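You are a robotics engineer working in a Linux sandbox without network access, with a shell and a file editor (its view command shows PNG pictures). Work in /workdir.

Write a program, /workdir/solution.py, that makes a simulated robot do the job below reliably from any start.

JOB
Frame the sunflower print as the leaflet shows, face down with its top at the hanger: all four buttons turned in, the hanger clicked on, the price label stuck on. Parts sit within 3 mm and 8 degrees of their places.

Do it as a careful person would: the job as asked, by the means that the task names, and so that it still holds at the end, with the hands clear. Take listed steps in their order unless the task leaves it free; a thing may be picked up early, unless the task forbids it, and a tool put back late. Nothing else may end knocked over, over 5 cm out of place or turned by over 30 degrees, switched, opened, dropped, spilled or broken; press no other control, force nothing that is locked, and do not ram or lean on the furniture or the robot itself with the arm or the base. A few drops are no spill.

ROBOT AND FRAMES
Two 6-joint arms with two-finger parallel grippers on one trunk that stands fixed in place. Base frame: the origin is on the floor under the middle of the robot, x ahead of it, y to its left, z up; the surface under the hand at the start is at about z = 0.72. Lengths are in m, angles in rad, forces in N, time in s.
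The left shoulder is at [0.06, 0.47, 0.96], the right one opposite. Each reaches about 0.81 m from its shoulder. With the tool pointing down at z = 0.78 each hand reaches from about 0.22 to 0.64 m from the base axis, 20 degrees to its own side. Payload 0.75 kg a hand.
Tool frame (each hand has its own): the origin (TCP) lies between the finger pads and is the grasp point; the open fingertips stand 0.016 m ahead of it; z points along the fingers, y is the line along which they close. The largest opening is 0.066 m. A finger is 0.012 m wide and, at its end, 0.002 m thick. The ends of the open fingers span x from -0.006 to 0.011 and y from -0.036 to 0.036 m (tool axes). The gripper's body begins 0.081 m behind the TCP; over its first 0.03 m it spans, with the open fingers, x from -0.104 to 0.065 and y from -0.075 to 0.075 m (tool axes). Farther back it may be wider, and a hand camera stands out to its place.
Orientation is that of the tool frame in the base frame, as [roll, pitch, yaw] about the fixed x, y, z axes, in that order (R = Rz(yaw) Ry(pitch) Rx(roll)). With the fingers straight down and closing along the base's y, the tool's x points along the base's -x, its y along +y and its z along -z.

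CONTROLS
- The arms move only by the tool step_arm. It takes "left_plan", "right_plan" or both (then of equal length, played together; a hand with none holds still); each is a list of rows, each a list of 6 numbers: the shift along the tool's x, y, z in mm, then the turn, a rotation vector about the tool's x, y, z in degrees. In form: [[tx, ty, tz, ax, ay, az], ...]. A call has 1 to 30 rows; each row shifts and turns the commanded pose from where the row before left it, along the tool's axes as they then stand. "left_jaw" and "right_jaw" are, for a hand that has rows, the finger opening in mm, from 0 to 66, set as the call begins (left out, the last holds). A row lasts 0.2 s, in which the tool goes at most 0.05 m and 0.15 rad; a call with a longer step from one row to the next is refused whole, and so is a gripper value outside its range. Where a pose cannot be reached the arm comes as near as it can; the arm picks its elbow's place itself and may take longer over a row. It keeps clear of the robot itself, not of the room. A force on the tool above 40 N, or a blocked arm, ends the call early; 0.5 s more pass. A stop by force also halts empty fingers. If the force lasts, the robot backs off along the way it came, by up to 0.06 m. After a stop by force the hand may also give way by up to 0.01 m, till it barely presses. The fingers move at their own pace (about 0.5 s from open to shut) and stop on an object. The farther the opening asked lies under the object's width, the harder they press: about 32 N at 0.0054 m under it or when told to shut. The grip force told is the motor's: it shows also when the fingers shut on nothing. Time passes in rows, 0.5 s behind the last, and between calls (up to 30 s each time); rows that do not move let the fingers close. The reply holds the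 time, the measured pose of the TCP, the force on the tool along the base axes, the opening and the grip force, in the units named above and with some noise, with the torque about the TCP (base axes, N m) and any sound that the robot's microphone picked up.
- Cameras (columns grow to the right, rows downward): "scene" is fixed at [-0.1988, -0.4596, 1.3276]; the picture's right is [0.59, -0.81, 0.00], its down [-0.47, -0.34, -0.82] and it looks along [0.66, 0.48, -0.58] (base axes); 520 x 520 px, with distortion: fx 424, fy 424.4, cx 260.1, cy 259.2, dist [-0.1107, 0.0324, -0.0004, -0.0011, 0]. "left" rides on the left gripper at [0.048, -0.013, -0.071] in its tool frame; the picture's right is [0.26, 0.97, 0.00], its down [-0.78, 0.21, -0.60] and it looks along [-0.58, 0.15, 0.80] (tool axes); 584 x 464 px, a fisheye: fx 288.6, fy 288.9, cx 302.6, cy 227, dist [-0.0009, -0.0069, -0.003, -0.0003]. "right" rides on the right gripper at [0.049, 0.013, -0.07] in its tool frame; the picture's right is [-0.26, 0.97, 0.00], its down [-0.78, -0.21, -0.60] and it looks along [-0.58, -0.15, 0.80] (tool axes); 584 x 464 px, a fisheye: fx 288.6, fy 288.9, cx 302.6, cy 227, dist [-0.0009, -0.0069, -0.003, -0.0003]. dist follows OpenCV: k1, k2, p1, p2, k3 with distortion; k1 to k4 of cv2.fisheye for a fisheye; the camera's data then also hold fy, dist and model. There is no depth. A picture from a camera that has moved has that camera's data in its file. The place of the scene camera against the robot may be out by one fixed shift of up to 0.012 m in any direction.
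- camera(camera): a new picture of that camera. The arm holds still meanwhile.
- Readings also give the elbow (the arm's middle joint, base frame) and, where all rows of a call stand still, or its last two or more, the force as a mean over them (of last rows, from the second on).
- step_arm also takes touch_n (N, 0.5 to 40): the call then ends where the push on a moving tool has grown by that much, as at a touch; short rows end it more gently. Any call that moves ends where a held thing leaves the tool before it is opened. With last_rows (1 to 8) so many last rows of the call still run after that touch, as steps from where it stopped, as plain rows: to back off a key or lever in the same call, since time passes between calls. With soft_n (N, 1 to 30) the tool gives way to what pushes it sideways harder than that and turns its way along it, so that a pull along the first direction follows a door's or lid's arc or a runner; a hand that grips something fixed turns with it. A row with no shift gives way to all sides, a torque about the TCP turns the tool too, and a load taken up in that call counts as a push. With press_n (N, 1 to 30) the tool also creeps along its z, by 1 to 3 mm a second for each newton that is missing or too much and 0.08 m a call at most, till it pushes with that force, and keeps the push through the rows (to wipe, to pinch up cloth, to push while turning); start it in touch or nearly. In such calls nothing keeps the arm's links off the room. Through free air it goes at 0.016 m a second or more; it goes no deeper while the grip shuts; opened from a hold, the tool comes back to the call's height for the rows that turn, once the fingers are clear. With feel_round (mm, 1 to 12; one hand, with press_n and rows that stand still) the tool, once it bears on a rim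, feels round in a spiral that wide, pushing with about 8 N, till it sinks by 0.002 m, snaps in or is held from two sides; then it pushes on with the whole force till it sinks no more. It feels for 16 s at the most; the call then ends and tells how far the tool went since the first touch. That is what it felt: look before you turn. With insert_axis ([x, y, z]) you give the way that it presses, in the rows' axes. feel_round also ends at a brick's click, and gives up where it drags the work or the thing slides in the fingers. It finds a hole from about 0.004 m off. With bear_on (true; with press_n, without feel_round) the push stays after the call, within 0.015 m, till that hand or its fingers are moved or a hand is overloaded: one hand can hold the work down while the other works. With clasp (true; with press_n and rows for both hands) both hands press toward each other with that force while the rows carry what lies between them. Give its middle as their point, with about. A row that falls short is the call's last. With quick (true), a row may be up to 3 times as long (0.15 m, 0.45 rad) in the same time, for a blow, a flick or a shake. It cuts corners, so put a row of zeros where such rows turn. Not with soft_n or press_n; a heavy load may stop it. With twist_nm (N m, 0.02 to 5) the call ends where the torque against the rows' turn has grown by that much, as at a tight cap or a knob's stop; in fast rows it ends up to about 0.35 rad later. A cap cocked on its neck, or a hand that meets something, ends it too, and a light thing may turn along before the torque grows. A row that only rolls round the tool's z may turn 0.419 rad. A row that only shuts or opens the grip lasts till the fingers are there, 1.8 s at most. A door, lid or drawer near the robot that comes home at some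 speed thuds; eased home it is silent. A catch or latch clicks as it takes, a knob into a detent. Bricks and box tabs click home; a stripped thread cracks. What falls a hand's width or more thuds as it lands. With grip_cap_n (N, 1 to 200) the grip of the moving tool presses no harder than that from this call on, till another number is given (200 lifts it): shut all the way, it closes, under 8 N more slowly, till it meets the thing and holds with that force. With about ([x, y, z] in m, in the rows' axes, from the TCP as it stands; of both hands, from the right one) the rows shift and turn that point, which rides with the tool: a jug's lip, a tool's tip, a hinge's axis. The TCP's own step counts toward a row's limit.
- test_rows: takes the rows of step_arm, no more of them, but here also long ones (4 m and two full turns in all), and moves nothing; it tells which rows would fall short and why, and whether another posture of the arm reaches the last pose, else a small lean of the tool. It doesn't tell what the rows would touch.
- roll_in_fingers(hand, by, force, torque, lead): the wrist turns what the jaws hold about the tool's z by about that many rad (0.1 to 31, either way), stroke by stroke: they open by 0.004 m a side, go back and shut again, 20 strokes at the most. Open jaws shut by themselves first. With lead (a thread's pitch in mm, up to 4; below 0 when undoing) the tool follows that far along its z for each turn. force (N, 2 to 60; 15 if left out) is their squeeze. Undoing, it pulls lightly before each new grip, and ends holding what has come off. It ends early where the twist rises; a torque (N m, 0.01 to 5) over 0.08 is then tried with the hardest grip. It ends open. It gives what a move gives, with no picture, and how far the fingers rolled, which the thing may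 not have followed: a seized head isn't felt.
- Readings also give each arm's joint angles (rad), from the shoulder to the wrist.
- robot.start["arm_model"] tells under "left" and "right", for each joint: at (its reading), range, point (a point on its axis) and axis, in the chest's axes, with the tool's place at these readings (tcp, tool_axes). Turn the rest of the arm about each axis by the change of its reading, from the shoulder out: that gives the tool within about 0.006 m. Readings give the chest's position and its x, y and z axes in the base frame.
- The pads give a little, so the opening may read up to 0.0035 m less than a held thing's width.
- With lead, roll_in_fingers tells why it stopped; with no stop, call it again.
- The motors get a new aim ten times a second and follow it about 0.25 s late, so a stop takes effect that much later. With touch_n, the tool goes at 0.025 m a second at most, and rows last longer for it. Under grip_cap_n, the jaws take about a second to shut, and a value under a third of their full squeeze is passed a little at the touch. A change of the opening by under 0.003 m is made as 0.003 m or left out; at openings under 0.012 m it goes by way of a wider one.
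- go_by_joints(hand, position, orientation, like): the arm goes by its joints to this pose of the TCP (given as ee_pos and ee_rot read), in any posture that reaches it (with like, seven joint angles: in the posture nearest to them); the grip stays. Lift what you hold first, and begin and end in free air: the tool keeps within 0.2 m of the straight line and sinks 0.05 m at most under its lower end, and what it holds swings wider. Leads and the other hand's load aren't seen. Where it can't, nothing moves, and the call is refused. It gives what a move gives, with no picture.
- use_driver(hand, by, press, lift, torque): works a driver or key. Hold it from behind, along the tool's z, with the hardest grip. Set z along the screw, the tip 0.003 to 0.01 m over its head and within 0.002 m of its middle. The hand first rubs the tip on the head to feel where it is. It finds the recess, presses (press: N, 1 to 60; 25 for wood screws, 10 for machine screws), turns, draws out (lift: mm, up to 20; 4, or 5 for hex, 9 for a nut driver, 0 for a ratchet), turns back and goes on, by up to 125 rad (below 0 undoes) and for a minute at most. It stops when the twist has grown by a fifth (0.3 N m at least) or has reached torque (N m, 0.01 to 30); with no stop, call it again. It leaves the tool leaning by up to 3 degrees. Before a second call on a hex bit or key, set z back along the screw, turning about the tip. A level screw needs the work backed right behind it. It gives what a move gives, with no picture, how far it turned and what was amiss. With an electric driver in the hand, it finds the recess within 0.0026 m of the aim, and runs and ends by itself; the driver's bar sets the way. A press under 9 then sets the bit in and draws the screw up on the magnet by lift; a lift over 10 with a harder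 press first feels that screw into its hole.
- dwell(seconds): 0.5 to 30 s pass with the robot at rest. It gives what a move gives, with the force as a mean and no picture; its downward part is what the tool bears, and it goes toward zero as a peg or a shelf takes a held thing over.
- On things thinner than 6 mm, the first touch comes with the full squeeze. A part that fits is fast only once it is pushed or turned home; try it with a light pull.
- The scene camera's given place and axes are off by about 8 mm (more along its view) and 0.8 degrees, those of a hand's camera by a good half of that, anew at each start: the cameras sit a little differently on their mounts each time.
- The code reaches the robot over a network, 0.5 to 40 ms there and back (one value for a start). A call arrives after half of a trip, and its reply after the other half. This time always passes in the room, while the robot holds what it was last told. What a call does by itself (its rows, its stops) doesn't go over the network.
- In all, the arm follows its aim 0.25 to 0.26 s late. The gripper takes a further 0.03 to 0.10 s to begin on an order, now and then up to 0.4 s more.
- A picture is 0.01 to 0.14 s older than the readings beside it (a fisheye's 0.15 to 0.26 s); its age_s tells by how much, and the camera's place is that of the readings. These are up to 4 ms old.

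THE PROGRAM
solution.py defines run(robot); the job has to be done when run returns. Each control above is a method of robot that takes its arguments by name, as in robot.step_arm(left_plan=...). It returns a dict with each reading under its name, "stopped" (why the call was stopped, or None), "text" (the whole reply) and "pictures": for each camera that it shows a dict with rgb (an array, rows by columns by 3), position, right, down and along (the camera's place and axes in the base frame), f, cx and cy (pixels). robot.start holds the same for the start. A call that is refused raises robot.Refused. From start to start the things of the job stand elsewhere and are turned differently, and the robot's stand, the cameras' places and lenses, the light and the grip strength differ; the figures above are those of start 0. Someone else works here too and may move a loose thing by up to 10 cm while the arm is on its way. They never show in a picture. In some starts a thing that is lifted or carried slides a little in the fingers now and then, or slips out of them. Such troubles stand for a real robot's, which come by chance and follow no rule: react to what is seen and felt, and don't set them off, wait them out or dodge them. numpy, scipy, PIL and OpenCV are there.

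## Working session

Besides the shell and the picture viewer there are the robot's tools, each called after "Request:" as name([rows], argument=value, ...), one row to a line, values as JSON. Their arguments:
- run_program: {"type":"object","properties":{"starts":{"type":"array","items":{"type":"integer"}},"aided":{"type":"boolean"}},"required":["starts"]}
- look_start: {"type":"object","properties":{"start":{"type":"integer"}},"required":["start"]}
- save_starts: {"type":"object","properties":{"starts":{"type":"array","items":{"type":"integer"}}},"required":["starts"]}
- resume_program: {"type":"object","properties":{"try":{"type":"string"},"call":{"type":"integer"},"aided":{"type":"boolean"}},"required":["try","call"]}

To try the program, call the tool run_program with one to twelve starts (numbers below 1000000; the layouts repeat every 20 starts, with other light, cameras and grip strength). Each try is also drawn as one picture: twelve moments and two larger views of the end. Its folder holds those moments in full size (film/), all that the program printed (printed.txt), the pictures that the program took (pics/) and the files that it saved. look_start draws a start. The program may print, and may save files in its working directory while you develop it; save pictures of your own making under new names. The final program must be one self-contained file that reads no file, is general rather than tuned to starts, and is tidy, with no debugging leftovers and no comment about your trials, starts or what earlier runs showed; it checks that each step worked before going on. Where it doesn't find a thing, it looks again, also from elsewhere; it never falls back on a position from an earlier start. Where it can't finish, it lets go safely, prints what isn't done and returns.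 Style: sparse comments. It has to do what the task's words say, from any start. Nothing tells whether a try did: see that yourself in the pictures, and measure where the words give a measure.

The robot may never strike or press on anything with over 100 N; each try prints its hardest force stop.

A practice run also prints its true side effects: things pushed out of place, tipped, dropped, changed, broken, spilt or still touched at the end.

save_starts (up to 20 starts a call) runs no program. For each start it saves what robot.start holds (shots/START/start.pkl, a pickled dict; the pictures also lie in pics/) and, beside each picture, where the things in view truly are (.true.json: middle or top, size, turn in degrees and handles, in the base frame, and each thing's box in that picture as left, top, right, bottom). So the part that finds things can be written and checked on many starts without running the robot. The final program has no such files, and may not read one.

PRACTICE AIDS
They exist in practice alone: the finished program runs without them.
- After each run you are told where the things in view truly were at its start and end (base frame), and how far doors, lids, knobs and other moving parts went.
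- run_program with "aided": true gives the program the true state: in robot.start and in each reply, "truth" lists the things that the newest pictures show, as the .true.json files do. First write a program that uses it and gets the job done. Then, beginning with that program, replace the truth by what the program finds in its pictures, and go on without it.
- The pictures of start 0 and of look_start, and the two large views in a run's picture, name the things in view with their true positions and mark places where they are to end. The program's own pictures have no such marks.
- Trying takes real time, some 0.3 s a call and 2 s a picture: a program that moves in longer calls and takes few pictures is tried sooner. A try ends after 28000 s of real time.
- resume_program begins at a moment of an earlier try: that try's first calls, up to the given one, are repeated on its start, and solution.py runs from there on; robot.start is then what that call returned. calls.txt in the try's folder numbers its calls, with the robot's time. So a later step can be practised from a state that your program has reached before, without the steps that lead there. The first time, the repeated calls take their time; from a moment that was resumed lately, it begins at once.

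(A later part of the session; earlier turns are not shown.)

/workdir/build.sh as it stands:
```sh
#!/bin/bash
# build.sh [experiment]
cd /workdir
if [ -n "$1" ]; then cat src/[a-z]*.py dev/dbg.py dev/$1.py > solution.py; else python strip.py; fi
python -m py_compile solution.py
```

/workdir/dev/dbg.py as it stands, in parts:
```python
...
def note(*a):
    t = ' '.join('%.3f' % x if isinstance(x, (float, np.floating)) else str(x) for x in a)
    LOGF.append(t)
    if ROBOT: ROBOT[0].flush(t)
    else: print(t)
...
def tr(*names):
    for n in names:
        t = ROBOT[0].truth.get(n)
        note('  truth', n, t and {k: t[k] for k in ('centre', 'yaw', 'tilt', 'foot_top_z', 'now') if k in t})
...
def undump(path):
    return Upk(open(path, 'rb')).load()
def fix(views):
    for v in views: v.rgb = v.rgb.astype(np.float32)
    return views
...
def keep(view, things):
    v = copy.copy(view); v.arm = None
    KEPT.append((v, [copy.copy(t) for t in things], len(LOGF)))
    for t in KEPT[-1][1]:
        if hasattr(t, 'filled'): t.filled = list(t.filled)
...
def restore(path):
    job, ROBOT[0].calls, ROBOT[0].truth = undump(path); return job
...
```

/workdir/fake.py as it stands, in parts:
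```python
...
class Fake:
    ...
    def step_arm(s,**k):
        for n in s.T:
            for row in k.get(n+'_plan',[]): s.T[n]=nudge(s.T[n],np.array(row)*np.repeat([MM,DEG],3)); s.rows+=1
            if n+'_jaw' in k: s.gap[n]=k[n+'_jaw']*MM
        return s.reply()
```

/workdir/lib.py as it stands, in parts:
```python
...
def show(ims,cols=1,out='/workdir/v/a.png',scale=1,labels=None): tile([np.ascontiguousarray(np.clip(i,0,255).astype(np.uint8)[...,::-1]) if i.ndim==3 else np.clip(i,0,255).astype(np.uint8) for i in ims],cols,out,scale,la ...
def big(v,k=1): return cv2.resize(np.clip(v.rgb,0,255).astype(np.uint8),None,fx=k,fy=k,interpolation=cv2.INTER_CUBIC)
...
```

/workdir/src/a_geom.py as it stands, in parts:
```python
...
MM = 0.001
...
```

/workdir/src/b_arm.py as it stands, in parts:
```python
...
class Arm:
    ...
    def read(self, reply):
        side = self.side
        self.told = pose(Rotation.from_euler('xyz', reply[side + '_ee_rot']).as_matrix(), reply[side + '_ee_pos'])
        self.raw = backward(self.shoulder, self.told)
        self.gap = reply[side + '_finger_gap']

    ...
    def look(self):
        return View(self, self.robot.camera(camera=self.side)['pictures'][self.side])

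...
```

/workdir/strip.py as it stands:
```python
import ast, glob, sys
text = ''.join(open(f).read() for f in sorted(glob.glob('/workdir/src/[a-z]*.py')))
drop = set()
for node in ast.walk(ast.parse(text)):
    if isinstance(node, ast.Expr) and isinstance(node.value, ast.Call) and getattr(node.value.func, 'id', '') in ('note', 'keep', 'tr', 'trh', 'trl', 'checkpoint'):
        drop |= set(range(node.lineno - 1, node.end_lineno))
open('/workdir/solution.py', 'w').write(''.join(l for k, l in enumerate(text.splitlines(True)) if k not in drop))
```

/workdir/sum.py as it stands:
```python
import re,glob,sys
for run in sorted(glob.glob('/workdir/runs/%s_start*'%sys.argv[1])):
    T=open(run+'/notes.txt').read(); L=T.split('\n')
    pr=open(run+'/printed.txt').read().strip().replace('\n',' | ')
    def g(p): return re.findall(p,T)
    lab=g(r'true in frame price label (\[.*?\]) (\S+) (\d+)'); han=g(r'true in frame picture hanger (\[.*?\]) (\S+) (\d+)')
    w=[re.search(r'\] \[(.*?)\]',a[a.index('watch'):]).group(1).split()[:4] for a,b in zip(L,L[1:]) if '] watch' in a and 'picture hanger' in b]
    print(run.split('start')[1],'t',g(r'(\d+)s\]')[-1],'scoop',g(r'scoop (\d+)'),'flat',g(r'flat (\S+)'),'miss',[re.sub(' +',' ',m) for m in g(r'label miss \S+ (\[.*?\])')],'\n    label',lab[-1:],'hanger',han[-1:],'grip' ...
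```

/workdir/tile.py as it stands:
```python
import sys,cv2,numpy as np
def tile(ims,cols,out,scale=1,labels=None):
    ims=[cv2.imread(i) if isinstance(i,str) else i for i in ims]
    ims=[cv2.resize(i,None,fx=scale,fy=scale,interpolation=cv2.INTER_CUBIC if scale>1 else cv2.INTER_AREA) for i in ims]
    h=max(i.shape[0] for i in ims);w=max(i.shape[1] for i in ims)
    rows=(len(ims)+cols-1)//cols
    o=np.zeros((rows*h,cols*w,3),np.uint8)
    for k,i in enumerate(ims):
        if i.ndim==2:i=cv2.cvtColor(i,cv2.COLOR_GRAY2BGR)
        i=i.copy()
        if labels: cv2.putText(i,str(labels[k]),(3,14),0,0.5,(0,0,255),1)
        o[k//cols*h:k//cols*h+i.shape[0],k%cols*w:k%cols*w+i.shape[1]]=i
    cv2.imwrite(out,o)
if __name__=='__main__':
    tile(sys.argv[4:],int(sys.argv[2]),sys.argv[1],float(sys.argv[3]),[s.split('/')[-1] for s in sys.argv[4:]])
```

Request:
run_program(starts=[200,201,202,203,204,206,208,209,210,211], aided=true)

```text
start 200: the program ran to its end; ended at 1121 s after 535 calls; force stops 0; side effects: none; picture: runs/092_start200/film.png
truly, at the start (base frame, m): picture frame middle [0.453, -0.057, 0.728], turned -94.0 degrees; glass pane middle [0.439, 0.305, 0.802], turned -77.0 degrees; window mat middle [0.488, -0.243, 0.802], turned -73.0 degrees; sunflower print middle [0.637, 0.324, 0.802], turned -94.0 degrees; backing board middle [0.592, -0.299, 0.802], turned -93.0 degrees; price label middle [0.278, -0.319, 0.795], turned -69.0 degrees; picture hanger middle [0.364, 0.143, 0.725], turned 173.0 degrees; left turn button middle [0.459, 0.003, 0.741], turned to 0.0 degrees (shut 0.0, open 90.0); label feeder middle [0.32, -0.303, 0.757], turned -69.0 degrees; top turn button middle [0.364, -0.104, 0.741],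 turned to 0.0 degrees (shut 0.0, open 90.0); sheet holder middle [0.486, -0.244, 0.731], turned -73.0 degrees; right turn button middle [0.447, -0.118, 0.741], turned to 0.0 degrees (shut 0.0, open 90.0); bottom turn button middle [0.539, -0.043, 0.741], turned to 0.0 degrees (shut 0.0, open 90.0); hanger block middle [0.34, 0.29, 0.729], turned -90.0 degrees; sheet holder middle [0.592, -0.299, 0.731], turned -93.0 degrees; sheet holder middle [0.44, 0.305, 0.731], turned -77.0 degrees
truly, at the end (base frame, m): picture frame middle [0.482, -0.007, 0.728], turned -91.0 degrees; backing board middle [0.482, -0.007, 0.733], turned -91.0 degrees; price label middle [0.48, -0.006, 0.735], turned -91.0 degrees; picture hanger middle [0.391, -0.004, 0.738], turned 89.0 degrees; label feeder middle [0.32, -0.303, 0.757], turned -69.0 degrees; hanger block middle [0.34, 0.29, 0.729], turned -90.0 degrees; sheet holder middle [0.44, 0.305, 0.731], turned -77.0 degrees; sheet holder middle [0.485, -0.244, 0.731], turned -73.0 degrees; sheet holder middle [0.589, -0.299, 0.731], turned -93.0 degrees; sheet holder middle [0.636, 0.323, 0.731], turned -95.0 degrees; top turn button middle [0.406, -0.047, 0.741], turned to 90.0 degrees (shut 0.0, open 90.0); right turn button middle [0.469, -0.057, 0.741], turned to 90.0 degrees (shut 0.0, open 90.0)
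truly, parts that move: left turn button turns from 0 (shut) to 90 (open) degrees: 0 at the start, 0 to 90 on the way, 90 at the end; top turn button turns from 0 (shut) to 90 (open) degrees: 0 at the start, 0 to 90 on the way, 90 at the end; right turn button turns from 0 (shut) to 90 (open) degrees: 0 at the start, 0 to 90 on the way, 90 at the end; bottom turn button turns from 0 (shut) to 90 (open) degrees: 0 at the start, 0 to 90 on the way, 90 at the end
Trying again, since the hanger is no longer where it was.
The print is framed.

start 201: the program ran to its end; ended at 1001 s after 479 calls; force stops 0; side effects: none; picture: runs/092_start201/film.png
truly, at the start (base frame, m): picture frame middle [0.363, -0.024, 0.728], turned -47.0 degrees; glass pane middle [0.394, 0.352, 0.802], turned -73.0 degrees; window mat middle [0.442, -0.27, 0.802], turned -90.0 degrees; sunflower print middle [0.517, 0.416, 0.802], turned -87.0 degrees; backing board middle [0.527, -0.321, 0.802], turned -94.0 degrees; price label middle [0.26, -0.308, 0.795], turned -59.0 degrees; picture hanger middle [0.308, 0.223, 0.725], turned 50.0 degrees; sheet holder middle [0.44, -0.27, 0.731], turned -90.0 degrees; label feeder middle [0.299, -0.285, 0.757], turned -59.0 degrees; sheet holder middle [0.527, -0.321, 0.731], turned -94.0 degrees; left turn button middle [0.323, 0.022, 0.741], turned to 0.0 degrees (shut 0.0, open 90.0); bottom turn button middle [0.413, 0.049, 0.741], turned to 0.0 degrees (shut 0.0, open 90.0); top turn button middle [0.336, -0.12, 0.741], turned to 0.0 degrees (shut 0.0, open 90.0); right turn button middle [0.403, -0.07, 0.741], turned to 0.0 degrees (shut 0.0, open 90.0); hanger block middle [0.29, 0.34, 0.729], turned -90.0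 degrees; sheet holder middle [0.395, 0.353, 0.731], turned -73.0 degrees
truly, at the end (base frame, m): picture frame middle [0.486, 0.0, 0.728], turned -86.0 degrees; backing board middle [0.486, 0.001, 0.733], turned -86.0 degrees; price label middle [0.486, 0.001, 0.735], turned -86.0 degrees; picture hanger middle [0.394, -0.006, 0.738], turned 94.0 degrees; label feeder middle [0.299, -0.285, 0.757], turned -59.0 degrees; hanger block middle [0.29, 0.34, 0.729], turned -90.0 degrees; sheet holder middle [0.394, 0.352, 0.731], turned -73.0 degrees; sheet holder middle [0.44, -0.27, 0.731], turned -90.0 degrees; sheet holder middle [0.517, 0.416, 0.731], turned -87.0 degrees; sheet holder middle [0.526, -0.321, 0.731], turned -94.0 degrees; top turn button middle [0.413, -0.047, 0.741], turned to 90.0 degrees (shut 0.0, open 90.0); right turn button middle [0.478, -0.052, 0.741], turned to 90.0 degrees (shut 0.0, open 90.0)
truly, parts that move: left turn button turns from 0 (shut) to 90 (open) degrees: 0 at the start, 0 to 90 on the way, 90 at the end; bottom turn button turns from 0 (shut) to 90 (open) degrees: 0 at the start, 0 to 90 on the way, 90 at the end; top turn button turns from 0 (shut) to 90 (open) degrees: 0 at the start, 0 to 90 on the way, 90 at the end; right turn button turns from 0 (shut) to 90 (open) degrees: 0 at the start, 0 to 90 on the way, 90 at the end
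The print is framed.

start 202: the program ran to its end; ended at 1013 s after 473 calls; force stops 0; side effects: none; picture: runs/092_start202/film.png
truly, at the start (base frame, m): picture frame middle [0.43, -0.023, 0.728], turned -78.0 degrees; glass pane middle [0.439, 0.344, 0.802], turned -82.0 degrees; window mat middle [0.5, -0.309, 0.802], turned -88.0 degrees; sunflower print middle [0.567, 0.313, 0.802], turned -60.0 degrees; backing board middle [0.592, -0.295, 0.802], turned -85.0 degrees; price label middle [0.322, -0.341, 0.795], turned -110.0 degrees; picture hanger middle [0.301, 0.183, 0.725], turned 14.0 degrees; label feeder middle [0.364, -0.357, 0.757], turned -110.0 degrees; sheet holder middle [0.498, -0.309, 0.731], turned -88.0 degrees; left turn button middle [0.42, 0.037, 0.741], turned to 0.0 degrees (shut 0.0, open 90.0); top turn button middle [0.357, -0.091, 0.741], turned to 0.0 degrees (shut 0.0, open 90.0); right turn button middle [0.441, -0.082, 0.741], turned to 0.0 degrees (shut 0.0, open 90.0); sheet holder middle [0.592, -0.295, 0.731], turned -85.0 degrees; hanger block middle [0.34, 0.29, 0.729], turned -90.0 degrees; bottom turn button middle [0.51, 0.014, 0.741], turned to 0.0 degrees (shut 0.0, open 90.0)
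truly, at the end (base frame, m): picture frame middle [0.478, -0.003, 0.728], turned -90.0 degrees; window mat middle [0.477, -0.003, 0.729], turned -90.0 degrees; backing board middle [0.477, -0.003, 0.733], turned -90.0 degrees; price label middle [0.477, -0.003, 0.735], turned -90.0 degrees; picture hanger middle [0.386, -0.003, 0.738], turned 90.0 degrees; label feeder middle [0.364, -0.357, 0.757], turned -110.0 degrees; hanger block middle [0.34, 0.29, 0.729], turned -90.0 degrees; sheet holder middle [0.439, 0.344, 0.731], turned -80.0 degrees; sheet holder middle [0.497, -0.309, 0.731], turned -89.0 degrees; sheet holder middle [0.567, 0.313, 0.731], turned -60.0 degrees; sheet holder middle [0.585, -0.297, 0.731], turned -75.0 degrees; top turn button middle [0.402, -0.045, 0.741], turned to 90.0 degrees (shut 0.0, open 90.0); right turn button middle [0.466, -0.054, 0.741], turned to 90.0 degrees (shut 0.0, open 90.0)
truly, parts that move: left turn button turns from 0 (shut) to 90 (open) degrees: 0 at the start, 0 to 90 on the way, 90 at the end; top turn button turns from 0 (shut) to 90 (open) degrees: 0 at the start, 0 to 90 on the way, 90 at the end; right turn button turns from 0 (shut) to 90 (open) degrees: 0 at the start, 0 to 90 on the way, 90 at the end; bottom turn button turns from 0 (shut) to 90 (open) degrees: 0 at the start, 0 to 90 on the way, 90 at the end
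The print is framed.

start 203: the program ran to its end; ended at 1025 s after 470 calls; force stops 0; side effects: none; picture: runs/092_start203/film.png
truly, at the start (base frame, m): picture frame middle [0.437, 0.022, 0.728], turned -121.0 degrees; glass pane middle [0.461, 0.318, 0.802], turned -76.0 degrees; window mat middle [0.485, -0.332, 0.802], turned -99.0 degrees; sunflower print middle [0.61, 0.33, 0.802], turned -85.0 degrees; backing board middle [0.601, -0.265, 0.802], turned -89.0 degrees; price label middle [0.315, -0.295, 0.795], turned -93.0 degrees; picture hanger middle [0.308, 0.197, 0.725], turned -143.0 degrees; label feeder middle [0.361, -0.297, 0.757], turned -93.0 degrees; top turn button middle [0.337, 0.022, 0.741], turned to 0.0 degrees (shut 0.0, open 90.0); left turn button middle [0.47, 0.073, 0.741], turned to 0.0 degrees (shut 0.0, open 90.0); right turn button middle [0.404, -0.028, 0.741], turned to 0.0 degrees (shut 0.0, open 90.0); sheet holder middle [0.483, -0.331, 0.731], turned -99.0 degrees; bottom turn button middle [0.521, -0.005, 0.741], turned to 0.0 degrees (shut 0.0, open 90.0); hanger block middle [0.34, 0.29, 0.729], turned -90.0 degrees; sheet holder middle [0.601, -0.265, 0.731], turned -89.0 degrees; sheet holder middle [0.462, 0.318, 0.731], turned -76.0 degrees
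truly, at the end (base frame, m): picture frame middle [0.473, -0.008, 0.728], turned -91.0 degrees; sunflower print middle [0.473, -0.007, 0.731], turned -91.0 degrees; backing board middle [0.474, -0.007, 0.733], turned -91.0 degrees; price label middle [0.475, -0.008, 0.735], turned -91.0 degrees; picture hanger middle [0.382, -0.006, 0.738], turned 89.0 degrees; label feeder middle [0.361, -0.297, 0.757], turned -93.0 degrees; hanger block middle [0.34, 0.29, 0.729], turned -90.0 degrees; sheet holder middle [0.462, 0.318, 0.731], turned -75.0 degrees; sheet holder middle [0.483, -0.331, 0.731], turned -99.0 degrees; sheet holder middle [0.612, 0.33, 0.731], turned -85.0 degrees; sheet holder middle [0.601, -0.266, 0.731], turned -89.0 degrees; top turn button middle [0.397, -0.049, 0.741], turned to 90.0 degrees (shut 0.0, open 90.0); right turn button middle [0.461, -0.058, 0.741], turned to 90.0 degrees (shut 0.0, open 90.0)
truly, parts that move: top turn button turns from 0 (shut) to 90 (open) degrees: 0 at the start, 0 to 90 on the way, 90 at the end; left turn button turns from 0 (shut) to 90 (open) degrees: 0 at the start, 0 to 90 on the way, 90 at the end; right turn button turns from 0 (shut) to 90 (open) degrees: 0 at the start, 0 to 90 on the way, 90 at the end; bottom turn button turns from 0 (shut) to 90 (open) degrees: 0 at the start, 0 to 90 on the way, 90 at the end
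The print is framed.

start 204: the program ran to its end; ended at 1100 s after 527 calls; force stops 0; side effects: none; picture: runs/092_start204/film.png
truly, at the start (base frame, m): picture frame middle [0.395, 0.07, 0.728], turned -77.0 degrees; glass pane middle [0.434, 0.318, 0.802], turned -71.0 degrees; window mat middle [0.536, -0.281, 0.802], turned -61.0 degrees; sunflower print middle [0.587, 0.333, 0.802], turned -126.0 degrees; backing board middle [0.657, -0.332, 0.802], turned -83.0 degrees; price label middle [0.318, -0.276, 0.795], turned -122.0 degrees; picture hanger middle [0.306, 0.211, 0.725], turned -42.0 degrees; left turn button middle [0.383, 0.13, 0.741], turned to 0.0 degrees (shut 0.0, open 90.0); label feeder middle [0.357, -0.3, 0.757], turned -122.0 degrees; top turn button middle [0.322, 0.001, 0.741], turned to 0.0 degrees (shut 0.0, open 90.0); right turn button middle [0.406, 0.011, 0.741], turned to 0.0 degrees (shut 0.0, open 90.0); bottom turn button middle [0.474, 0.109, 0.741], turned to 0.0 degrees (shut 0.0, open 90.0); hanger block middle [0.34, 0.29, 0.729], turned -90.0 degrees; sheet holder middle [0.435, 0.319, 0.731], turned -71.0 degrees; sheet holder middle [0.534, -0.282, 0.731], turned -61.0 degrees; sheet holder middle [0.589, 0.332, 0.731], turned -126.0 degrees
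truly, at the end (base frame, m): picture frame middle [0.488, -0.011, 0.728], turned -91.0 degrees; sunflower print middle [0.488, -0.011, 0.731], turned -91.0 degrees; backing board middle [0.488, -0.012, 0.733], turned -91.0 degrees; price label middle [0.488, -0.011, 0.735], turned -91.0 degrees; picture hanger middle [0.396, -0.01, 0.738], turned 89.0 degrees; label feeder middle [0.357, -0.3, 0.757], turned -122.0 degrees; hanger block middle [0.34, 0.29, 0.729], turned -90.0 degrees; sheet holder middle [0.435, 0.319, 0.731], turned -71.0 degrees; sheet holder middle [0.534, -0.282, 0.731], turned -61.0 degrees; sheet holder middle [0.589, 0.332, 0.731], turned -126.0 degrees; sheet holder middle [0.636, -0.335, 0.731], turned -83.0 degrees; top turn button middle [0.412, -0.052, 0.741], turned to 90.0 degrees (shut 0.0, open 90.0); right turn button middle [0.475, -0.062, 0.741], turned to 90.0 degrees (shut 0.0, open 90.0)
truly, parts that move: left turn button turns from 0 (shut) to 90 (open) degrees: 0 at the start, 0 to 90 on the way, 90 at the end; top turn button turns from 0 (shut) to 90 (open) degrees: 0 at the start, 0 to 90 on the way, 90 at the end; right turn button turns from 0 (shut) to 90 (open) degrees: 0 at the start, 0 to 90 on the way, 90 at the end; bottom turn button turns from 0 (shut) to 90 (open) degrees: 0 at the start, 0 to 90 on the way, 90 at the end
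The print is framed.

start 206: the program ran to its end; ended at 987 s after 488 calls; force stops 0; side effects: none; picture: runs/092_start206/film.png
truly, at the start (base frame, m): picture frame middle [0.445, -0.082, 0.728], turned -29.0 degrees; glass pane middle [0.371, 0.345, 0.802], turned -79.0 degrees; window mat middle [0.439, -0.308, 0.802], turned -93.0 degrees; sunflower print middle [0.579, 0.309, 0.802], turned -83.0 degrees; backing board middle [0.527, -0.296, 0.802], turned -91.0 degrees; price label middle [0.255, -0.284, 0.795], turned -92.0 degrees; picture hanger middle [0.394, 0.122, 0.725], turned -97.0 degrees; left turn button middle [0.393, -0.051, 0.741], turned to 0.0 degrees (shut 0.0, open 90.0); bottom turn button middle [0.469, 0.002, 0.741], turned to 0.0 degrees (shut 0.0, open 90.0); label feeder middle [0.3, -0.286, 0.757], turned -92.0 degrees; sheet holder middle [0.437, -0.308, 0.731], turned -93.0 degrees; top turn button middle [0.449, -0.183, 0.741], turned to 0.0 degrees (shut 0.0, open 90.0); sheet holder middle [0.527, -0.296, 0.731], turned -91.0 degrees; right turn button middle [0.497, -0.114, 0.741], turned to 0.0 degrees (shut 0.0, open 90.0); hanger block middle [0.29, 0.29, 0.729], turned -90.0 degrees; sheet holder middle [0.372, 0.345, 0.731], turned -79.0 degrees
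truly, at the end (base frame, m): picture frame middle [0.48, -0.008, 0.728], turned -90.0 degrees; backing board middle [0.479, -0.007, 0.733], turned -90.0 degrees; price label middle [0.478, -0.007, 0.735], turned -91.0 degrees; picture hanger middle [0.388, -0.007, 0.738], turned 90.0 degrees; label feeder middle [0.3, -0.286, 0.757], turned -92.0 degrees; sheet holder middle [0.372, 0.345, 0.731], turned -79.0 degrees; hanger block middle [0.29, 0.29, 0.729], turned -90.0 degrees; sheet holder middle [0.439, -0.308, 0.731], turned -93.0 degrees; sheet holder middle [0.527, -0.296, 0.731], turned -90.0 degrees; sheet holder middle [0.581, 0.31, 0.731], turned -83.0 degrees; top turn button middle [0.403, -0.049, 0.741], turned to 90.0 degrees (shut 0.0, open 90.0); right turn button middle [0.467, -0.058, 0.741], turned to 90.0 degrees (shut 0.0, open 90.0)
truly, parts that move: left turn button turns from 0 (shut) to 90 (open) degrees: 0 at the start, 0 to 90 on the way, 90 at the end; bottom turn button turns from 0 (shut) to 90 (open) degrees: 0 at the start, 0 to 90 on the way, 90 at the end; top turn button turns from 0 (shut) to 90 (open) degrees: 0 at the start, 0 to 90 on the way, 90 at the end; right turn button turns from 0 (shut) to 90 (open) degrees: 0 at the start, 0 to 90 on the way, 90 at the end
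The print is framed.

start 208: the program ran to its end; ended at 1144 s after 542 calls; force stops 0; side effects: none; picture: runs/092_start208/film.png
truly, at the start (base frame, m): picture frame middle [0.45, 0.025, 0.728], turned -52.0 degrees; glass pane middle [0.452, 0.32, 0.802], turned -80.0 degrees; window mat middle [0.464, -0.268, 0.802], turned -90.0 degrees; sunflower print middle [0.642, 0.24, 0.802], turned -101.0 degrees; backing board middle [0.585, -0.281, 0.802], turned -87.0 degrees; price label middle [0.297, -0.316, 0.795], turned -103.0 degrees; picture hanger middle [0.432, 0.187, 0.725], turned -12.0 degrees; label feeder middle [0.341, -0.327, 0.757], turned -103.0 degrees; left turn button middle [0.414, 0.074, 0.741], turned to 0.0 degrees (shut 0.0, open 90.0); sheet holder middle [0.462, -0.268, 0.731], turned -90.0 degrees; bottom turn button middle [0.505, 0.093, 0.741], turned to 0.0 degrees (shut 0.0, open 90.0); hanger block middle [0.34, 0.29, 0.729], turned -90.0 degrees; top turn button middle [0.414, -0.069, 0.741], turned to 0.0 degrees (shut 0.0, open 90.0); right turn button middle [0.485, -0.024, 0.741], turned to 0.0 degrees (shut 0.0, open 90.0); sheet holder middle [0.453, 0.32, 0.731], turned -80.0 degrees; sheet holder middle [0.585, -0.281, 0.731], turned -87.0 degrees
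truly, at the end (base frame, m): picture frame middle [0.487, 0.005, 0.728], turned -87.0 degrees; backing board middle [0.486, 0.006, 0.733], turned -87.0 degrees; price label middle [0.487, 0.008, 0.735], turned -86.0 degrees; picture hanger middle [0.395, 0.0, 0.738], turned 93.0 degrees; label feeder middle [0.341, -0.327, 0.757], turned -103.0 degrees; hanger block middle [0.34, 0.29, 0.729], turned -90.0 degrees; sheet holder middle [0.452, 0.32, 0.731], turned -80.0 degrees; sheet holder middle [0.463, -0.268, 0.731], turned -89.0 degrees; sheet holder middle [0.586, -0.281, 0.731], turned -86.0 degrees; sheet holder middle [0.61, 0.246, 0.731], turned -100.0 degrees; top turn button middle [0.414, -0.041, 0.741], turned to 90.0 degrees (shut 0.0, open 90.0); right turn button middle [0.478, -0.046, 0.741], turned to 90.0 degrees (shut 0.0, open 90.0)
truly, parts that move: left turn button turns from 0 (shut) to 90 (open) degrees: 0 at the start, 0 to 90 on the way, 90 at the end; bottom turn button turns from 0 (shut) to 90 (open) degrees: 0 at the start, 0 to 90 on the way, 90 at the end; top turn button turns from 0 (shut) to 90 (open) degrees: 0 at the start, 0 to 90 on the way, 90 at the end; right turn button turns from 0 (shut) to 90 (open) degrees: 0 at the start, 0 to 90 on the way, 90 at the end
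Trying again, since the hanger is no longer where it was.
The print is framed.

start 209: the program ran to its end; ended at 1108 s after 515 calls; force stops 0; side effects: framing label is still touched; picture: runs/092_start209/film.png
truly, at the start (base frame, m): picture frame middle [0.379, -0.011, 0.728], turned -56.0 degrees; glass pane middle [0.441, 0.328, 0.802], turned -109.0 degrees; window mat middle [0.584, -0.29, 0.802], turned -83.0 degrees; sunflower print middle [0.581, 0.412, 0.802], turned -66.0 degrees; backing board middle [0.632, -0.136, 0.802], turned -102.0 degrees; price label middle [0.307, -0.269, 0.795], turned -114.0 degrees; picture hanger middle [0.283, 0.252, 0.725], turned -67.0 degrees; label feeder middle [0.349, -0.288, 0.757], turned -114.0 degrees; top turn button middle [0.337, -0.102, 0.741], turned to 0.0 degrees (shut 0.0, open 90.0); right turn button middle [0.411, -0.062, 0.741], turned to 0.0 degrees (shut 0.0, open 90.0); left turn button middle [0.347, 0.041, 0.741], turned to 0.0 degrees (shut 0.0, open 90.0); bottom turn button middle [0.439, 0.053, 0.741], turned to 0.0 degrees (shut 0.0, open 90.0); sheet holder middle [0.583, -0.29, 0.731], turned -83.0 degrees; hanger block middle [0.34, 0.34, 0.729], turned -90.0 degrees; sheet holder middle [0.443, 0.327, 0.731], turned -109.0 degrees; sheet holder middle [0.632, -0.136, 0.731], turned -102.0 degrees
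truly, at the end (base frame, m): picture frame middle [0.476, -0.004, 0.728], turned -89.0 degrees; sunflower print middle [0.476, -0.004, 0.731], turned -89.0 degrees; backing board middle [0.477, -0.005, 0.733], turned -89.0 degrees; price label middle [0.294, -0.362, 0.945], turned 180.0 degrees; picture hanger middle [0.384, -0.006, 0.738], turned 92.0 degrees; label feeder middle [0.349, -0.288, 0.757], turned -114.0 degrees; hanger block middle [0.34, 0.34, 0.729], turned -90.0 degrees; sheet holder middle [0.442, 0.327, 0.731], turned -109.0 degrees; sheet holder middle [0.583, 0.413, 0.731], turned -66.0 degrees; sheet holder middle [0.583, -0.29, 0.731], turned -82.0 degrees; top turn button middle [0.401, -0.048, 0.741], turned to 90.0 degrees (shut 0.0, open 90.0); right turn button middle [0.465, -0.055, 0.741], turned to 90.0 degrees (shut 0.0, open 90.0)
truly, parts that move: top turn button turns from 0 (shut) to 90 (open) degrees: 0 at the start, 0 to 90 on the way, 90 at the end; right turn button turns from 0 (shut) to 90 (open) degrees: 0 at the start, 0 to 90 on the way, 90 at the end; left turn button turns from 0 (shut) to 90 (open) degrees: 0 at the start, 0 to 90 on the way, 90 at the end; bottom turn button turns from 0 (shut) to 90 (open) degrees: 0 at the start, 0 to 90 on the way, 90 at the end
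Trying again, since the label does not lie on the backing.
Trying again, since the label was not found.
Trying again, since the label was not found.
Stopped, since the label was not found. Not done: sticking on the label, the last check.

start 210: the program ran to its end; ended at 1149 s after 587 calls; force stops 0; side effects: none; picture: runs/092_start210/film.png
truly, at the start (base frame, m): picture frame middle [0.447, -0.045, 0.728], turned -76.0 degrees; glass pane middle [0.445, 0.341, 0.802], turned -117.0 degrees; window mat middle [0.486, -0.365, 0.802], turned -77.0 degrees; sunflower print middle [0.619, 0.322, 0.802], turned -86.0 degrees; backing board middle [0.618, -0.326, 0.802], turned -67.0 degrees; price label middle [0.284, -0.335, 0.795], turned -74.0 degrees; picture hanger middle [0.283, 0.167, 0.725], turned 175.0 degrees; label feeder middle [0.327, -0.323, 0.757], turned -74.0 degrees; left turn button middle [0.435, 0.014, 0.741], turned to 0.0 degrees (shut 0.0, open 90.0); sheet holder middle [0.484, -0.366, 0.731], turned -77.0 degrees; top turn button middle [0.377, -0.116, 0.741], turned to 0.0 degrees (shut 0.0, open 90.0); bottom turn button middle [0.526, -0.005, 0.741], turned to 0.0 degrees (shut 0.0, open 90.0); right turn button middle [0.46, -0.105, 0.741], turned to 0.0 degrees (shut 0.0, open 90.0); sheet holder middle [0.618, -0.326, 0.731], turned -67.0 degrees; hanger block middle [0.34, 0.29, 0.729], turned -90.0 degrees; sheet holder middle [0.446, 0.341, 0.731], turned -117.0 degrees
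truly, at the end (base frame, m): picture frame middle [0.487, 0.001, 0.728], turned -83.0 degrees; sunflower print middle [0.486, 0.002, 0.731], turned -83.0 degrees; backing board middle [0.487, 0.002, 0.733], turned -83.0 degrees; price label middle [0.486, 0.003, 0.735], turned -83.0 degrees; picture hanger middle [0.396, -0.01, 0.738], turned 97.0 degrees; label feeder middle [0.327, -0.323, 0.757], turned -74.0 degrees; hanger block middle [0.34, 0.29, 0.729], turned -90.0 degrees; sheet holder middle [0.444, 0.342, 0.731], turned -117.0 degrees; sheet holder middle [0.486, -0.366, 0.731], turned -76.0 degrees; sheet holder middle [0.619, 0.322, 0.731], turned -85.0 degrees; sheet holder middle [0.618, -0.326, 0.731], turned -67.0 degrees; top turn button middle [0.417, -0.049, 0.741], turned to 90.0 degrees (shut 0.0, open 90.0); left turn button middle [0.493, 0.053, 0.741], turned to 90.0 degrees (shut 0.0, open 90.0)
truly, parts that move: left turn button turns from 0 (shut) to 90 (open) degrees: 0 at the start, 0 to 90 on the way, 90 at the end; top turn button turns from 0 (shut) to 90 (open) degrees: 0 at the start, 0 to 90 on the way, 90 at the end; bottom turn button turns from 0 (shut) to 90 (open) degrees: 0 at the start, 0 to 90 on the way, 90 at the end; right turn button turns from 0 (shut) to 90 (open) degrees: 0 at the start, 0 to 90 on the way, 90 at the end
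The print is framed.

start 211: the program ran to its end; ended at 1009 s after 452 calls; force stops 0; side effects: none; picture: runs/092_start211/film.png
truly, at the start (base frame, m): picture frame middle [0.402, -0.059, 0.728], turned -96.0 degrees; glass pane middle [0.466, 0.332, 0.802], turned -76.0 degrees; window mat middle [0.538, -0.273, 0.802], turned -103.0 degrees; sunflower print middle [0.564, 0.32, 0.802], turned -90.0 degrees; backing board middle [0.653, -0.287, 0.802], turned -70.0 degrees; price label middle [0.269, -0.266, 0.795], turned -93.0 degrees; picture hanger middle [0.381, 0.207, 0.725], turned 115.0 degrees; left turn button middle [0.411, 0.001, 0.741], turned to 0.0 degrees (shut 0.0, open 90.0); label feeder middle [0.314, -0.268, 0.757], turned -93.0 degrees; top turn button middle [0.311, -0.101, 0.741], turned to 0.0 degrees (shut 0.0, open 90.0); hanger block middle [0.34, 0.29, 0.729], turned -90.0 degrees; sheet holder middle [0.536, -0.272, 0.731], turned -103.0 degrees; bottom turn button middle [0.489, -0.049, 0.741], turned to 0.0 degrees (shut 0.0, open 90.0); right turn button middle [0.393, -0.119, 0.741], turned to 0.0 degrees (shut 0.0, open 90.0); sheet holder middle [0.467, 0.332, 0.731], turned -76.0 degrees; sheet holder middle [0.653, -0.287, 0.731], turned -70.0 degrees
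truly, at the end (base frame, m): picture frame middle [0.478, -0.004, 0.728], turned -88.0 degrees; sunflower print middle [0.477, -0.004, 0.731], turned -88.0 degrees; backing board middle [0.477, -0.005, 0.733], turned -88.0 degrees; price label middle [0.477, -0.005, 0.735], turned -88.0 degrees; picture hanger middle [0.386, -0.008, 0.738], turned 92.0 degrees; label feeder middle [0.314, -0.268, 0.757], turned -93.0 degrees; hanger block middle [0.34, 0.29, 0.729], turned -90.0 degrees; sheet holder middle [0.465, 0.332, 0.731], turned -75.0 degrees; sheet holder middle [0.532, -0.272, 0.731], turned -102.0 degrees; sheet holder middle [0.565, 0.32, 0.731], turned -90.0 degrees; sheet holder middle [0.622, -0.298, 0.731], turned -73.0 degrees; top turn button middle [0.403, -0.049, 0.741], turned to 90.0 degrees (shut 0.0, open 90.0); right turn button middle [0.468, -0.056, 0.741], turned to 89.6 degrees (shut 0.0, open 90.0)
truly, parts that move: left turn button turns from 0 (shut) to 90 (open) degrees: 0 at the start, 0 to 90 on the way, 90 at the end; top turn button turns from 0 (shut) to 90 (open) degrees: 0 at the start, 0 to 90 on the way, 90 at the end; bottom turn button turns from 0 (shut) to 90 (open) degrees: 0 at the start, 0 to 90 on the way, 90 at the end; right turn button turns from 0 (shut) to 90 (open) degrees: 0 at the start, 0 to 89.6 on the way, 89.6 at the end
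The print is framed.
```

```bash
cd /workdir; python sum.py 092
```

```text
200 t 1121 scoop ['74'] flat ['0.756'] miss ['[-2.5449 -0.3306]', '[-1.3114 -1.7905]', '[-1.3384 -2.4976]', '[-0.514 -1.9476]'] 
    label [('[-1. -2. 15.]', '0.000', '0')] hanger [('[ -0.4 -92.   18. ]', '180.000', '0')] grip [['0.', '0.4', '1.4', '-28.3']] gaps ['21.300'] stops 1 short 0 
     Trying again, since the hanger is no longer where it was. | The print is framed.
201 t 1001 scoop ['76'] flat ['0.748'] miss ['[-0.5694 1.0374]', '[-0.8707 -0.2902]', '[-1.2133 0.0868]'] 
    label [('[-1.   0.1 15. ]', '0.000', '0')] hanger [('[ -0.4 -91.2  18. ]', '180.000', '0')] grip [['-0.', '1.9', '1.6', '-56.9']] gaps ['38.800', '21.300'] stops 1 short 0 
     The print is framed.
202 t 1013 scoop ['64'] flat ['0.783'] miss ['[-0.5497 -0.6272]', '[-0.5729 -0.7463]', '[ 0.095 -0.9721]'] 
    label [('[-0. -1. 15.]', '0.000', '0')] hanger [('[ -0. -92.  18.]', '180.000', '0')] grip [['-0.', '1.2', '1.2', '-38.4']] gaps ['21.200'] stops 1 short 0 
     The print is framed.
203 t 1025 scoop ['64'] flat ['0.763'] miss ['[0.3062 0.2048]', '[ 0.4029 -0.1468]', '[0.6345 0.8661]'] 
    label [('[-0.  2. 15.]', '0.000', '0')] hanger [('[ -0.4 -92.   18. ]', '180.000', '0')] grip [['0.', '2.2', '1.7', '-6.2']] gaps ['38.900', '21.100'] stops 2 short 0 
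     The print is framed.
204 t 1100 scoop ['64'] flat ['0.783'] miss ['[ 1.846 -1.9822]', '[-1.2312 0.0716]', '[-1.1744 -1.123 ]', '[-0.3685 -0.311 ]'] 
    label [('[-0.  0. 15.]', '0.000', '0')] hanger [('[  0.6 -91.   18. ]', '180.000', '0')] grip [['0.', '2.1', '1.2', '-46.2']] gaps ['39.100', '21.200'] stops 1 short 0 
     The print is framed.
206 t 987 scoop ['74'] flat ['0.773'] miss ['[-0.2917 -0.9237]', '[-0.3878 -1.5736]', '[ 0.1509 -1.7838]'] 
    label [('[-1. -2. 15.]', '-1.000', '0')] hanger [('[ -1. -92.  18.]', '180.000', '0')] grip [['-0.1', '1.3', '1.', '-63.2']] gaps ['21.100'] stops 2 short 0 
     The print is framed.
208 t 1144 scoop ['64'] flat ['0.769'] miss ['[-1.0043 -1.9355]', '[-1.8725 0.2437]', '[-1.9739 -0.0739]', '[-2.1622 0.0846]'] 
    label [('[-3.   0.2 15. ]', '1.000', '0')] hanger [('[  0.2 -91.1  18. ]', '180.000', '0')] grip [['-0.1', '2.', '1.8', '-28.3']] gaps ['38.900', '21.200'] stops 1 short 0 
     Trying again, since the hanger is no longer where it was. | The print is framed.
209 t 1108 scoop ['64'] flat ['0.769'] miss ['[-2.983 6.1706]', '[-1.8162 -0.1696]', '[ 5.5977 -20.2366]'] 
    label [('[  1.5 -28.   43. ]', '-1.000', '33')] hanger [('[ -0.6 -92.   18. ]', '180.000', '0')] grip [['-0.', '2.3', '2.6', '-8.7']] gaps ['39.000', '21.300'] stops 2 short 0 
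     Trying again, since the label does not lie on the backing. | Trying again, since the label was not found. | Trying again, since the label was not found. | Stopped, since the label was not found. Not done: sticking on the label, the last check.
210 t 1149 scoop ['74'] flat ['0.754'] miss ['[ 1.9859 -0.1311]', '[-1.3194 -0.7787]', '[-0.4448 -1.7377]', '[-1.4867 -0.4435]'] 
    label [('[-2.1 -0.7 15. ]', '0.000', '0')] hanger [('[ -1.2 -91.5  18. ]', '180.000', '0')] grip [['-0.', '-0.5', '0.3', '-33.1']] gaps ['21.100'] stops 1 short 0 
     The print is framed.
211 t 1008 scoop ['64'] flat ['0.786'] miss ['[ 0.5276 -0.2453]', '[-0.1104 -0.1968]', '[ 0.5295 -0.4672]'] 
    label [('[ 1. -1. 15.]', '0.000', '0')] hanger [('[ -0.2 -92.   18. ]', '180.000', '0')] grip [['-0.1', '0.8', '1.4', '-46.1']] gaps ['21.000'] stops 2 short 0 
     The print is framed.
```

```bash
cd /workdir && sed -n '/dumped step19/,$p' runs/092_start209/notes.txt | cut -c1-190 | head -48; cat t67.py
```

```text
[419 861s] dumped step19
[421 865s] label 0.870 1.000 [ 0.3122 -0.2704  0.7963] -114.327
[421 865s]   truth price label {'centre': [0.307, -0.269, 0.795], 'yaw': -114.0, 'tilt': 0, 'foot_top_z': [0.795, 0.796]}
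[421 865s] scoop 64.000
[423 871s] label 0.845 1.000 [ 0.3113 -0.2694  0.7963] -114.511
[423 871s]   truth price label {'centre': [0.307, -0.269, 0.795], 'yaw': -114.0, 'tilt': 0, 'foot_top_z': [0.795, 0.796]}
[423 871s] beside [-0.4653 -0.4813 -0.447  -0.4654]
[424 874s] settle 0.920
[425 878s]   moved price label [0.307, -0.269, 0.795] -114.0 -> [0.312, -0.272, 0.806] -114.0 tilt 0
[426 878s] flat 0.769 [ 0.3053 -0.0859 -0.1233  7.0662 -0.8706 -4.6038]
[426 878s]   truth price label {'centre': [0.312, -0.272, 0.806], 'yaw': -114.0, 'tilt': 0, 'foot_top_z': [0.795, 0.817]}
[434 890s]   moved price label [0.316, -0.271, 0.806] -114.0 -> [0.331, -0.28, 0.866] -114.0 tilt 40
[434 890s] label gap 0.000
[434 890s]   truth price label {'centre': [0.331, -0.28, 0.866], 'yaw': -114.0, 'tilt': 40, 'foot_top_z': [0.843, 0.89]}
[434 890s] dumped label_taken
[435 896s]   moved price label [0.331, -0.28, 0.866] -114.0 -> [0.495, 0.0, 0.799] -89.0 tilt 21
[438 903s] watch [0.91 0.7 ] [  0.1 -10.8   6.8 227.4 -13.1 -44.1] at [-3.6  8.9 82.1] frame [484.1  -7.2 720.6] -90.012
[438 903s]   true in frame price label [-4.7 17.1 79. ] 0.000 21 [0.786, 0.812] [0.477, -0.005, 0.728] -89.000
[439 903s] frame 0.923 [0.79, 0.79] [484.1558  -5.2658 719.2233] -89.915
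[440 907s]   moved price label [0.494, 0.0, 0.799] -89.0 -> [0.495, 0.0, 0.769] -88.0 tilt 34
[441 912s]   moved price label [0.495, 0.0, 0.769] -88.0 -> [0.484, -0.001, 0.742] -89.0 tilt 3
[442 912s] frame 0.941 [0.74, 0.74] [484.0037  -5.2105 719.1415] -89.935
[442 912s] label miss 1.000 [-2.983   6.1706] 0.474
[442 912s]   true in frame price label [-3.9  7.1 22. ] 0.000 3 [0.735, 0.749] [0.477, -0.005, 0.728] -89.000
[445 927s]   moved price label [0.485, -0.001, 0.742] -89.0 -> [0.497, -0.001, 0.785] -89.0 tilt 33
[448 935s] frame 0.928 [0.77, 0.77] [483.6033  -4.4135 718.6436] -89.824
[449 937s]   moved price label [0.497, -0.001, 0.785] -89.0 -> [0.488, -0.005, 0.766] -89.0 tilt 34
[450 942s]   moved price label [0.488, -0.005, 0.766] -89.0 -> [0.478, -0.002, 0.742] -89.0 tilt 5
[451 942s] frame 0.939 [0.76, 0.76] [484.9954  -4.3542 719.5224] -89.875
[451 942s] label miss 1.000 [-1.8162 -0.1696] 0.017
[451 942s]   true in frame price label [-2.  1. 22.] 0.000 5 [0.735, 0.75] [0.477, -0.004, 0.728] -89.000
[451 942s] dumped label_laid
[453 946s]   moved price label [0.474, -0.002, 0.745] -89.0 -> [0.455, -0.003, 0.749] -89.0 tilt 31
[454 948s]   moved price label [0.455, -0.003, 0.749] -89.0 -> [0.448, -0.006, 0.763] -90.0 tilt 33
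[455 948s] frame 0.936 [0.74, 0.75] [483.3166  -5.0671 720.3027] -89.167
[455 948s] label miss 0.383 [  5.5977 -20.2366] 6.625
[455 948s]   true in frame price label [  1.5 -28.   43. ] -1.000 33 [0.742, 0.784] [0.476, -0.004, 0.728] -89.000
[455 948s] TROUBLE set_label the label does not lie on the backing 
[459 954s]   moved price label [0.441, -0.005, 0.761] -90.0 -> [0.429, -0.008, 0.806] -90.0 tilt 33
[461 966s]   moved price label [0.429, -0.007, 0.807] -90.0 -> [0.294, -0.379, 0.946] -180.0 tilt 62
[463 973s] frame 0.923 [0.95, 0.95] [483.749   -5.3724 720.1167] -89.591
[467 986s]   moved price label [0.294, -0.379, 0.946] -180.0 -> [0.301, -0.266, 0.833] -121.0 tilt 60
[468 986s] label 0.714 0.376 [ 0.3125 -0.2375  0.7907] -32.663
[468 986s]   truth price label {'centre': [0.301, -0.266, 0.833], 'yaw': -121.0, 'tilt': 60, 'foot_top_z': [0.797, 0.87]}
[469 990s]   moved price label [0.301, -0.266, 0.833] -121.0 -> [0.269, -0.267, 0.905] -152.0 tilt 56
[470 990s] label 0.547 0.469 [ 0.3151 -0.2443  0.8015] -152.048
[470 990s]   truth price label {'centre': [0.269, -0.267, 0.905], 'yaw': -152.0, 'tilt': 56, 'foot_top_z': [0.871, 0.94]}
[471 995s]   moved price label [0.269, -0.267, 0.905] -152.0 -> [0.292, -0.327, 0.96] -91.0 tilt 60
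from lib import *
import sys
def views(run):
    K = undump('/workdir/runs/%s/kept.pkl' % run); lines = [l for l in open('/workdir/runs/%s/notes.txt' % run).read().split('\n') if l.startswith('[') and not any(w in l for w in ('] STOPPED', '] SHORT', '] SOUND', ']   moved'))]
    for v, things, n in K:
        L = [t for t in things if t.name == 'price label']
        if L: fix([v]); yield int(lines[max(n - 1, 0)][1:].split()[0]), lines[max(n - 2, 0):n], v, L[0]
def crop(v, L, k=1.5, r=110):
    im = over(v, [L], k, crop=False); u, w = (v.project(L.centre) * k).astype(int); r = int(r * k)
    return im[max(w - r, 0):w + r, max(u - r, 0):u + r]
if __name__ == '__main__':
    ims = []
    ims += [crop(v, L) for c, t, v, L in views('077_start196') if c == 403]
    ims += [crop(v, L) for c, t, v, L in views('080_start196') if c in (416, 420)]
    ims += [crop(v, L) for c, t, v, L in list(views('077_start193'))[2:6]]
    show(ims, 4)
```

```bash
cd /workdir && cat > dev/peek2.py <<'EOF'
@experiment
def run(robot):
    job = restore('/workdir/runs/092_start209/label_taken.pkl'); arm = job.right
    arm.read(robot.start); note(arm.gap / MM)
    keep(arm.look(), []); tr('price label')
    for k in (8, 20, 40):
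        arm.read(robot.step_arm(right_plan=[[0] * 6] * 3, right_jaw=k)); note(arm.gap / MM)
        keep(arm.look(), []); tr('price label')
EOF
./build.sh peek2; sed -n '426,434p' runs/092_start209/calls.txt
```

```text
426 878.0 s camera
427 879.1 s step_arm
428 880.2 s step_arm
429 881.4 s step_arm
430 882.5 s step_arm
431 883.6 s step_arm
432 884.7 s step_arm
433 885.8 s step_arm
434 889.9 s step_arm
```

Request:
resume_program(try="092_start209", call=433, aided=true)

```text
start 209: the program ran to its end; ended at 890 s after 7 calls; force stops 0; side effects: framing label is still touched; picture: runs/093_start209/film.png
truly, at the start (base frame, m): picture frame middle [0.379, -0.011, 0.728], turned -56.0 degrees; glass pane middle [0.441, 0.328, 0.802], turned -109.0 degrees; window mat middle [0.584, -0.29, 0.802], turned -83.0 degrees; sunflower print middle [0.581, 0.412, 0.802], turned -66.0 degrees; backing board middle [0.632, -0.136, 0.802], turned -102.0 degrees; price label middle [0.307, -0.269, 0.795], turned -114.0 degrees; picture hanger middle [0.283, 0.252, 0.725], turned -67.0 degrees; label feeder middle [0.349, -0.288, 0.757], turned -114.0 degrees; top turn button middle [0.337, -0.102, 0.741], turned to 0.0 degrees (shut 0.0, open 90.0); right turn button middle [0.411, -0.062, 0.741], turned to 0.0 degrees (shut 0.0, open 90.0); left turn button middle [0.347, 0.041, 0.741], turned to 0.0 degrees (shut 0.0, open 90.0); bottom turn button middle [0.439, 0.053, 0.741], turned to 0.0 degrees (shut 0.0, open 90.0); sheet holder middle [0.583, -0.29, 0.731], turned -83.0 degrees; hanger block middle [0.34, 0.34, 0.729], turned -90.0 degrees; sheet holder middle [0.443, 0.327, 0.731], turned -109.0 degrees; sheet holder middle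 [0.632, -0.136, 0.731], turned -102.0 degrees
truly, at the end (base frame, m): picture frame middle [0.477, -0.005, 0.728], turned -89.0 degrees; glass pane middle [0.476, -0.004, 0.726], turned -89.0 degrees; window mat middle [0.476, -0.004, 0.729], turned -89.0 degrees; sunflower print middle [0.476, -0.004, 0.731], turned -89.0 degrees; backing board middle [0.476, -0.004, 0.733], turned -89.0 degrees; price label middle [0.3, -0.265, 0.8], turned -115.0 degrees; picture hanger middle [0.385, -0.006, 0.738], turned 91.0 degrees; label feeder middle [0.349, -0.287, 0.757], turned -114.0 degrees; top turn button middle [0.401, -0.047, 0.741], turned to 90.0 degrees (shut 0.0, open 90.0); hanger block middle [0.34, 0.34, 0.729], turned -90.0 degrees; right turn button middle [0.465, -0.056, 0.741], turned to 90.0 degrees (shut 0.0, open 90.0); sheet holder middle [0.442, 0.327, 0.731], turned -109.0 degrees; sheet holder middle [0.583, -0.29, 0.731], turned -82.0 degrees; sheet holder middle [0.617, -0.131, 0.731], turned -100.0 degrees; left turn button middle [0.488, 0.046, 0.741], turned to 90.0 degrees (shut 0.0, open 90.0); bottom turn button middle [0.553, 0.006, 0.741], turned to 90.0 degrees (shut 0.0, open 90.0)
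truly, parts that move: top turn button turns from 0 (shut) to 90 (open) degrees: 0 at the start, 0 to 90 on the way, 90 at the end; right turn button turns from 0 (shut) to 90 (open) degrees: 0 at the start, 0 to 90 on the way, 90 at the end; left turn button turns from 0 (shut) to 90 (open) degrees: 0 at the start, 0 to 90 on the way, 90 at the end; bottom turn button turns from 0 (shut) to 90 (open) degrees: 0 at the start, 0 to 90 on the way, 90 at the end
```

```bash
cd /workdir && cut -c1-200 runs/093_start209/notes.txt; rm -f v/a.png; python - <<'EOF'
from lib import *
K = undump('runs/093_start209/kept.pkl')
ims=[big(fix([v])[0],3)[80*3:300*3,230*3:430*3] for v,_,_ in K]
show(ims,4,scale=0.7)
EOF
```

```text
[434 886s] 0.000
[435 886s]   moved price label [0.331, -0.28, 0.866] -114.0 -> [0.316, -0.271, 0.806] -114.0 tilt 10
[435 886s]   truth price label {'centre': [0.316, -0.271, 0.806], 'yaw': -114.0, 'tilt': 10, 'foot_top_z': [0.795, 0.816]}
[436 887s] 8.100
[437 887s]   truth price label {'centre': [0.312, -0.27, 0.804], 'yaw': -114.0, 'tilt': 9, 'foot_top_z': [0.795, 0.814]}
[438 888s] 20.000
[439 888s]   truth price label {'centre': [0.308, -0.268, 0.803], 'yaw': -114.0, 'tilt': 4, 'foot_top_z': [0.795, 0.812]}
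[440 890s] 39.800
[441 890s]   truth price label {'centre': [0.3, -0.265, 0.8], 'yaw': -115.0, 'tilt': 19, 'foot_top_z': [0.792, 0.809]}
[441 890s] dumped kept
[441 890s] dumped lags
```

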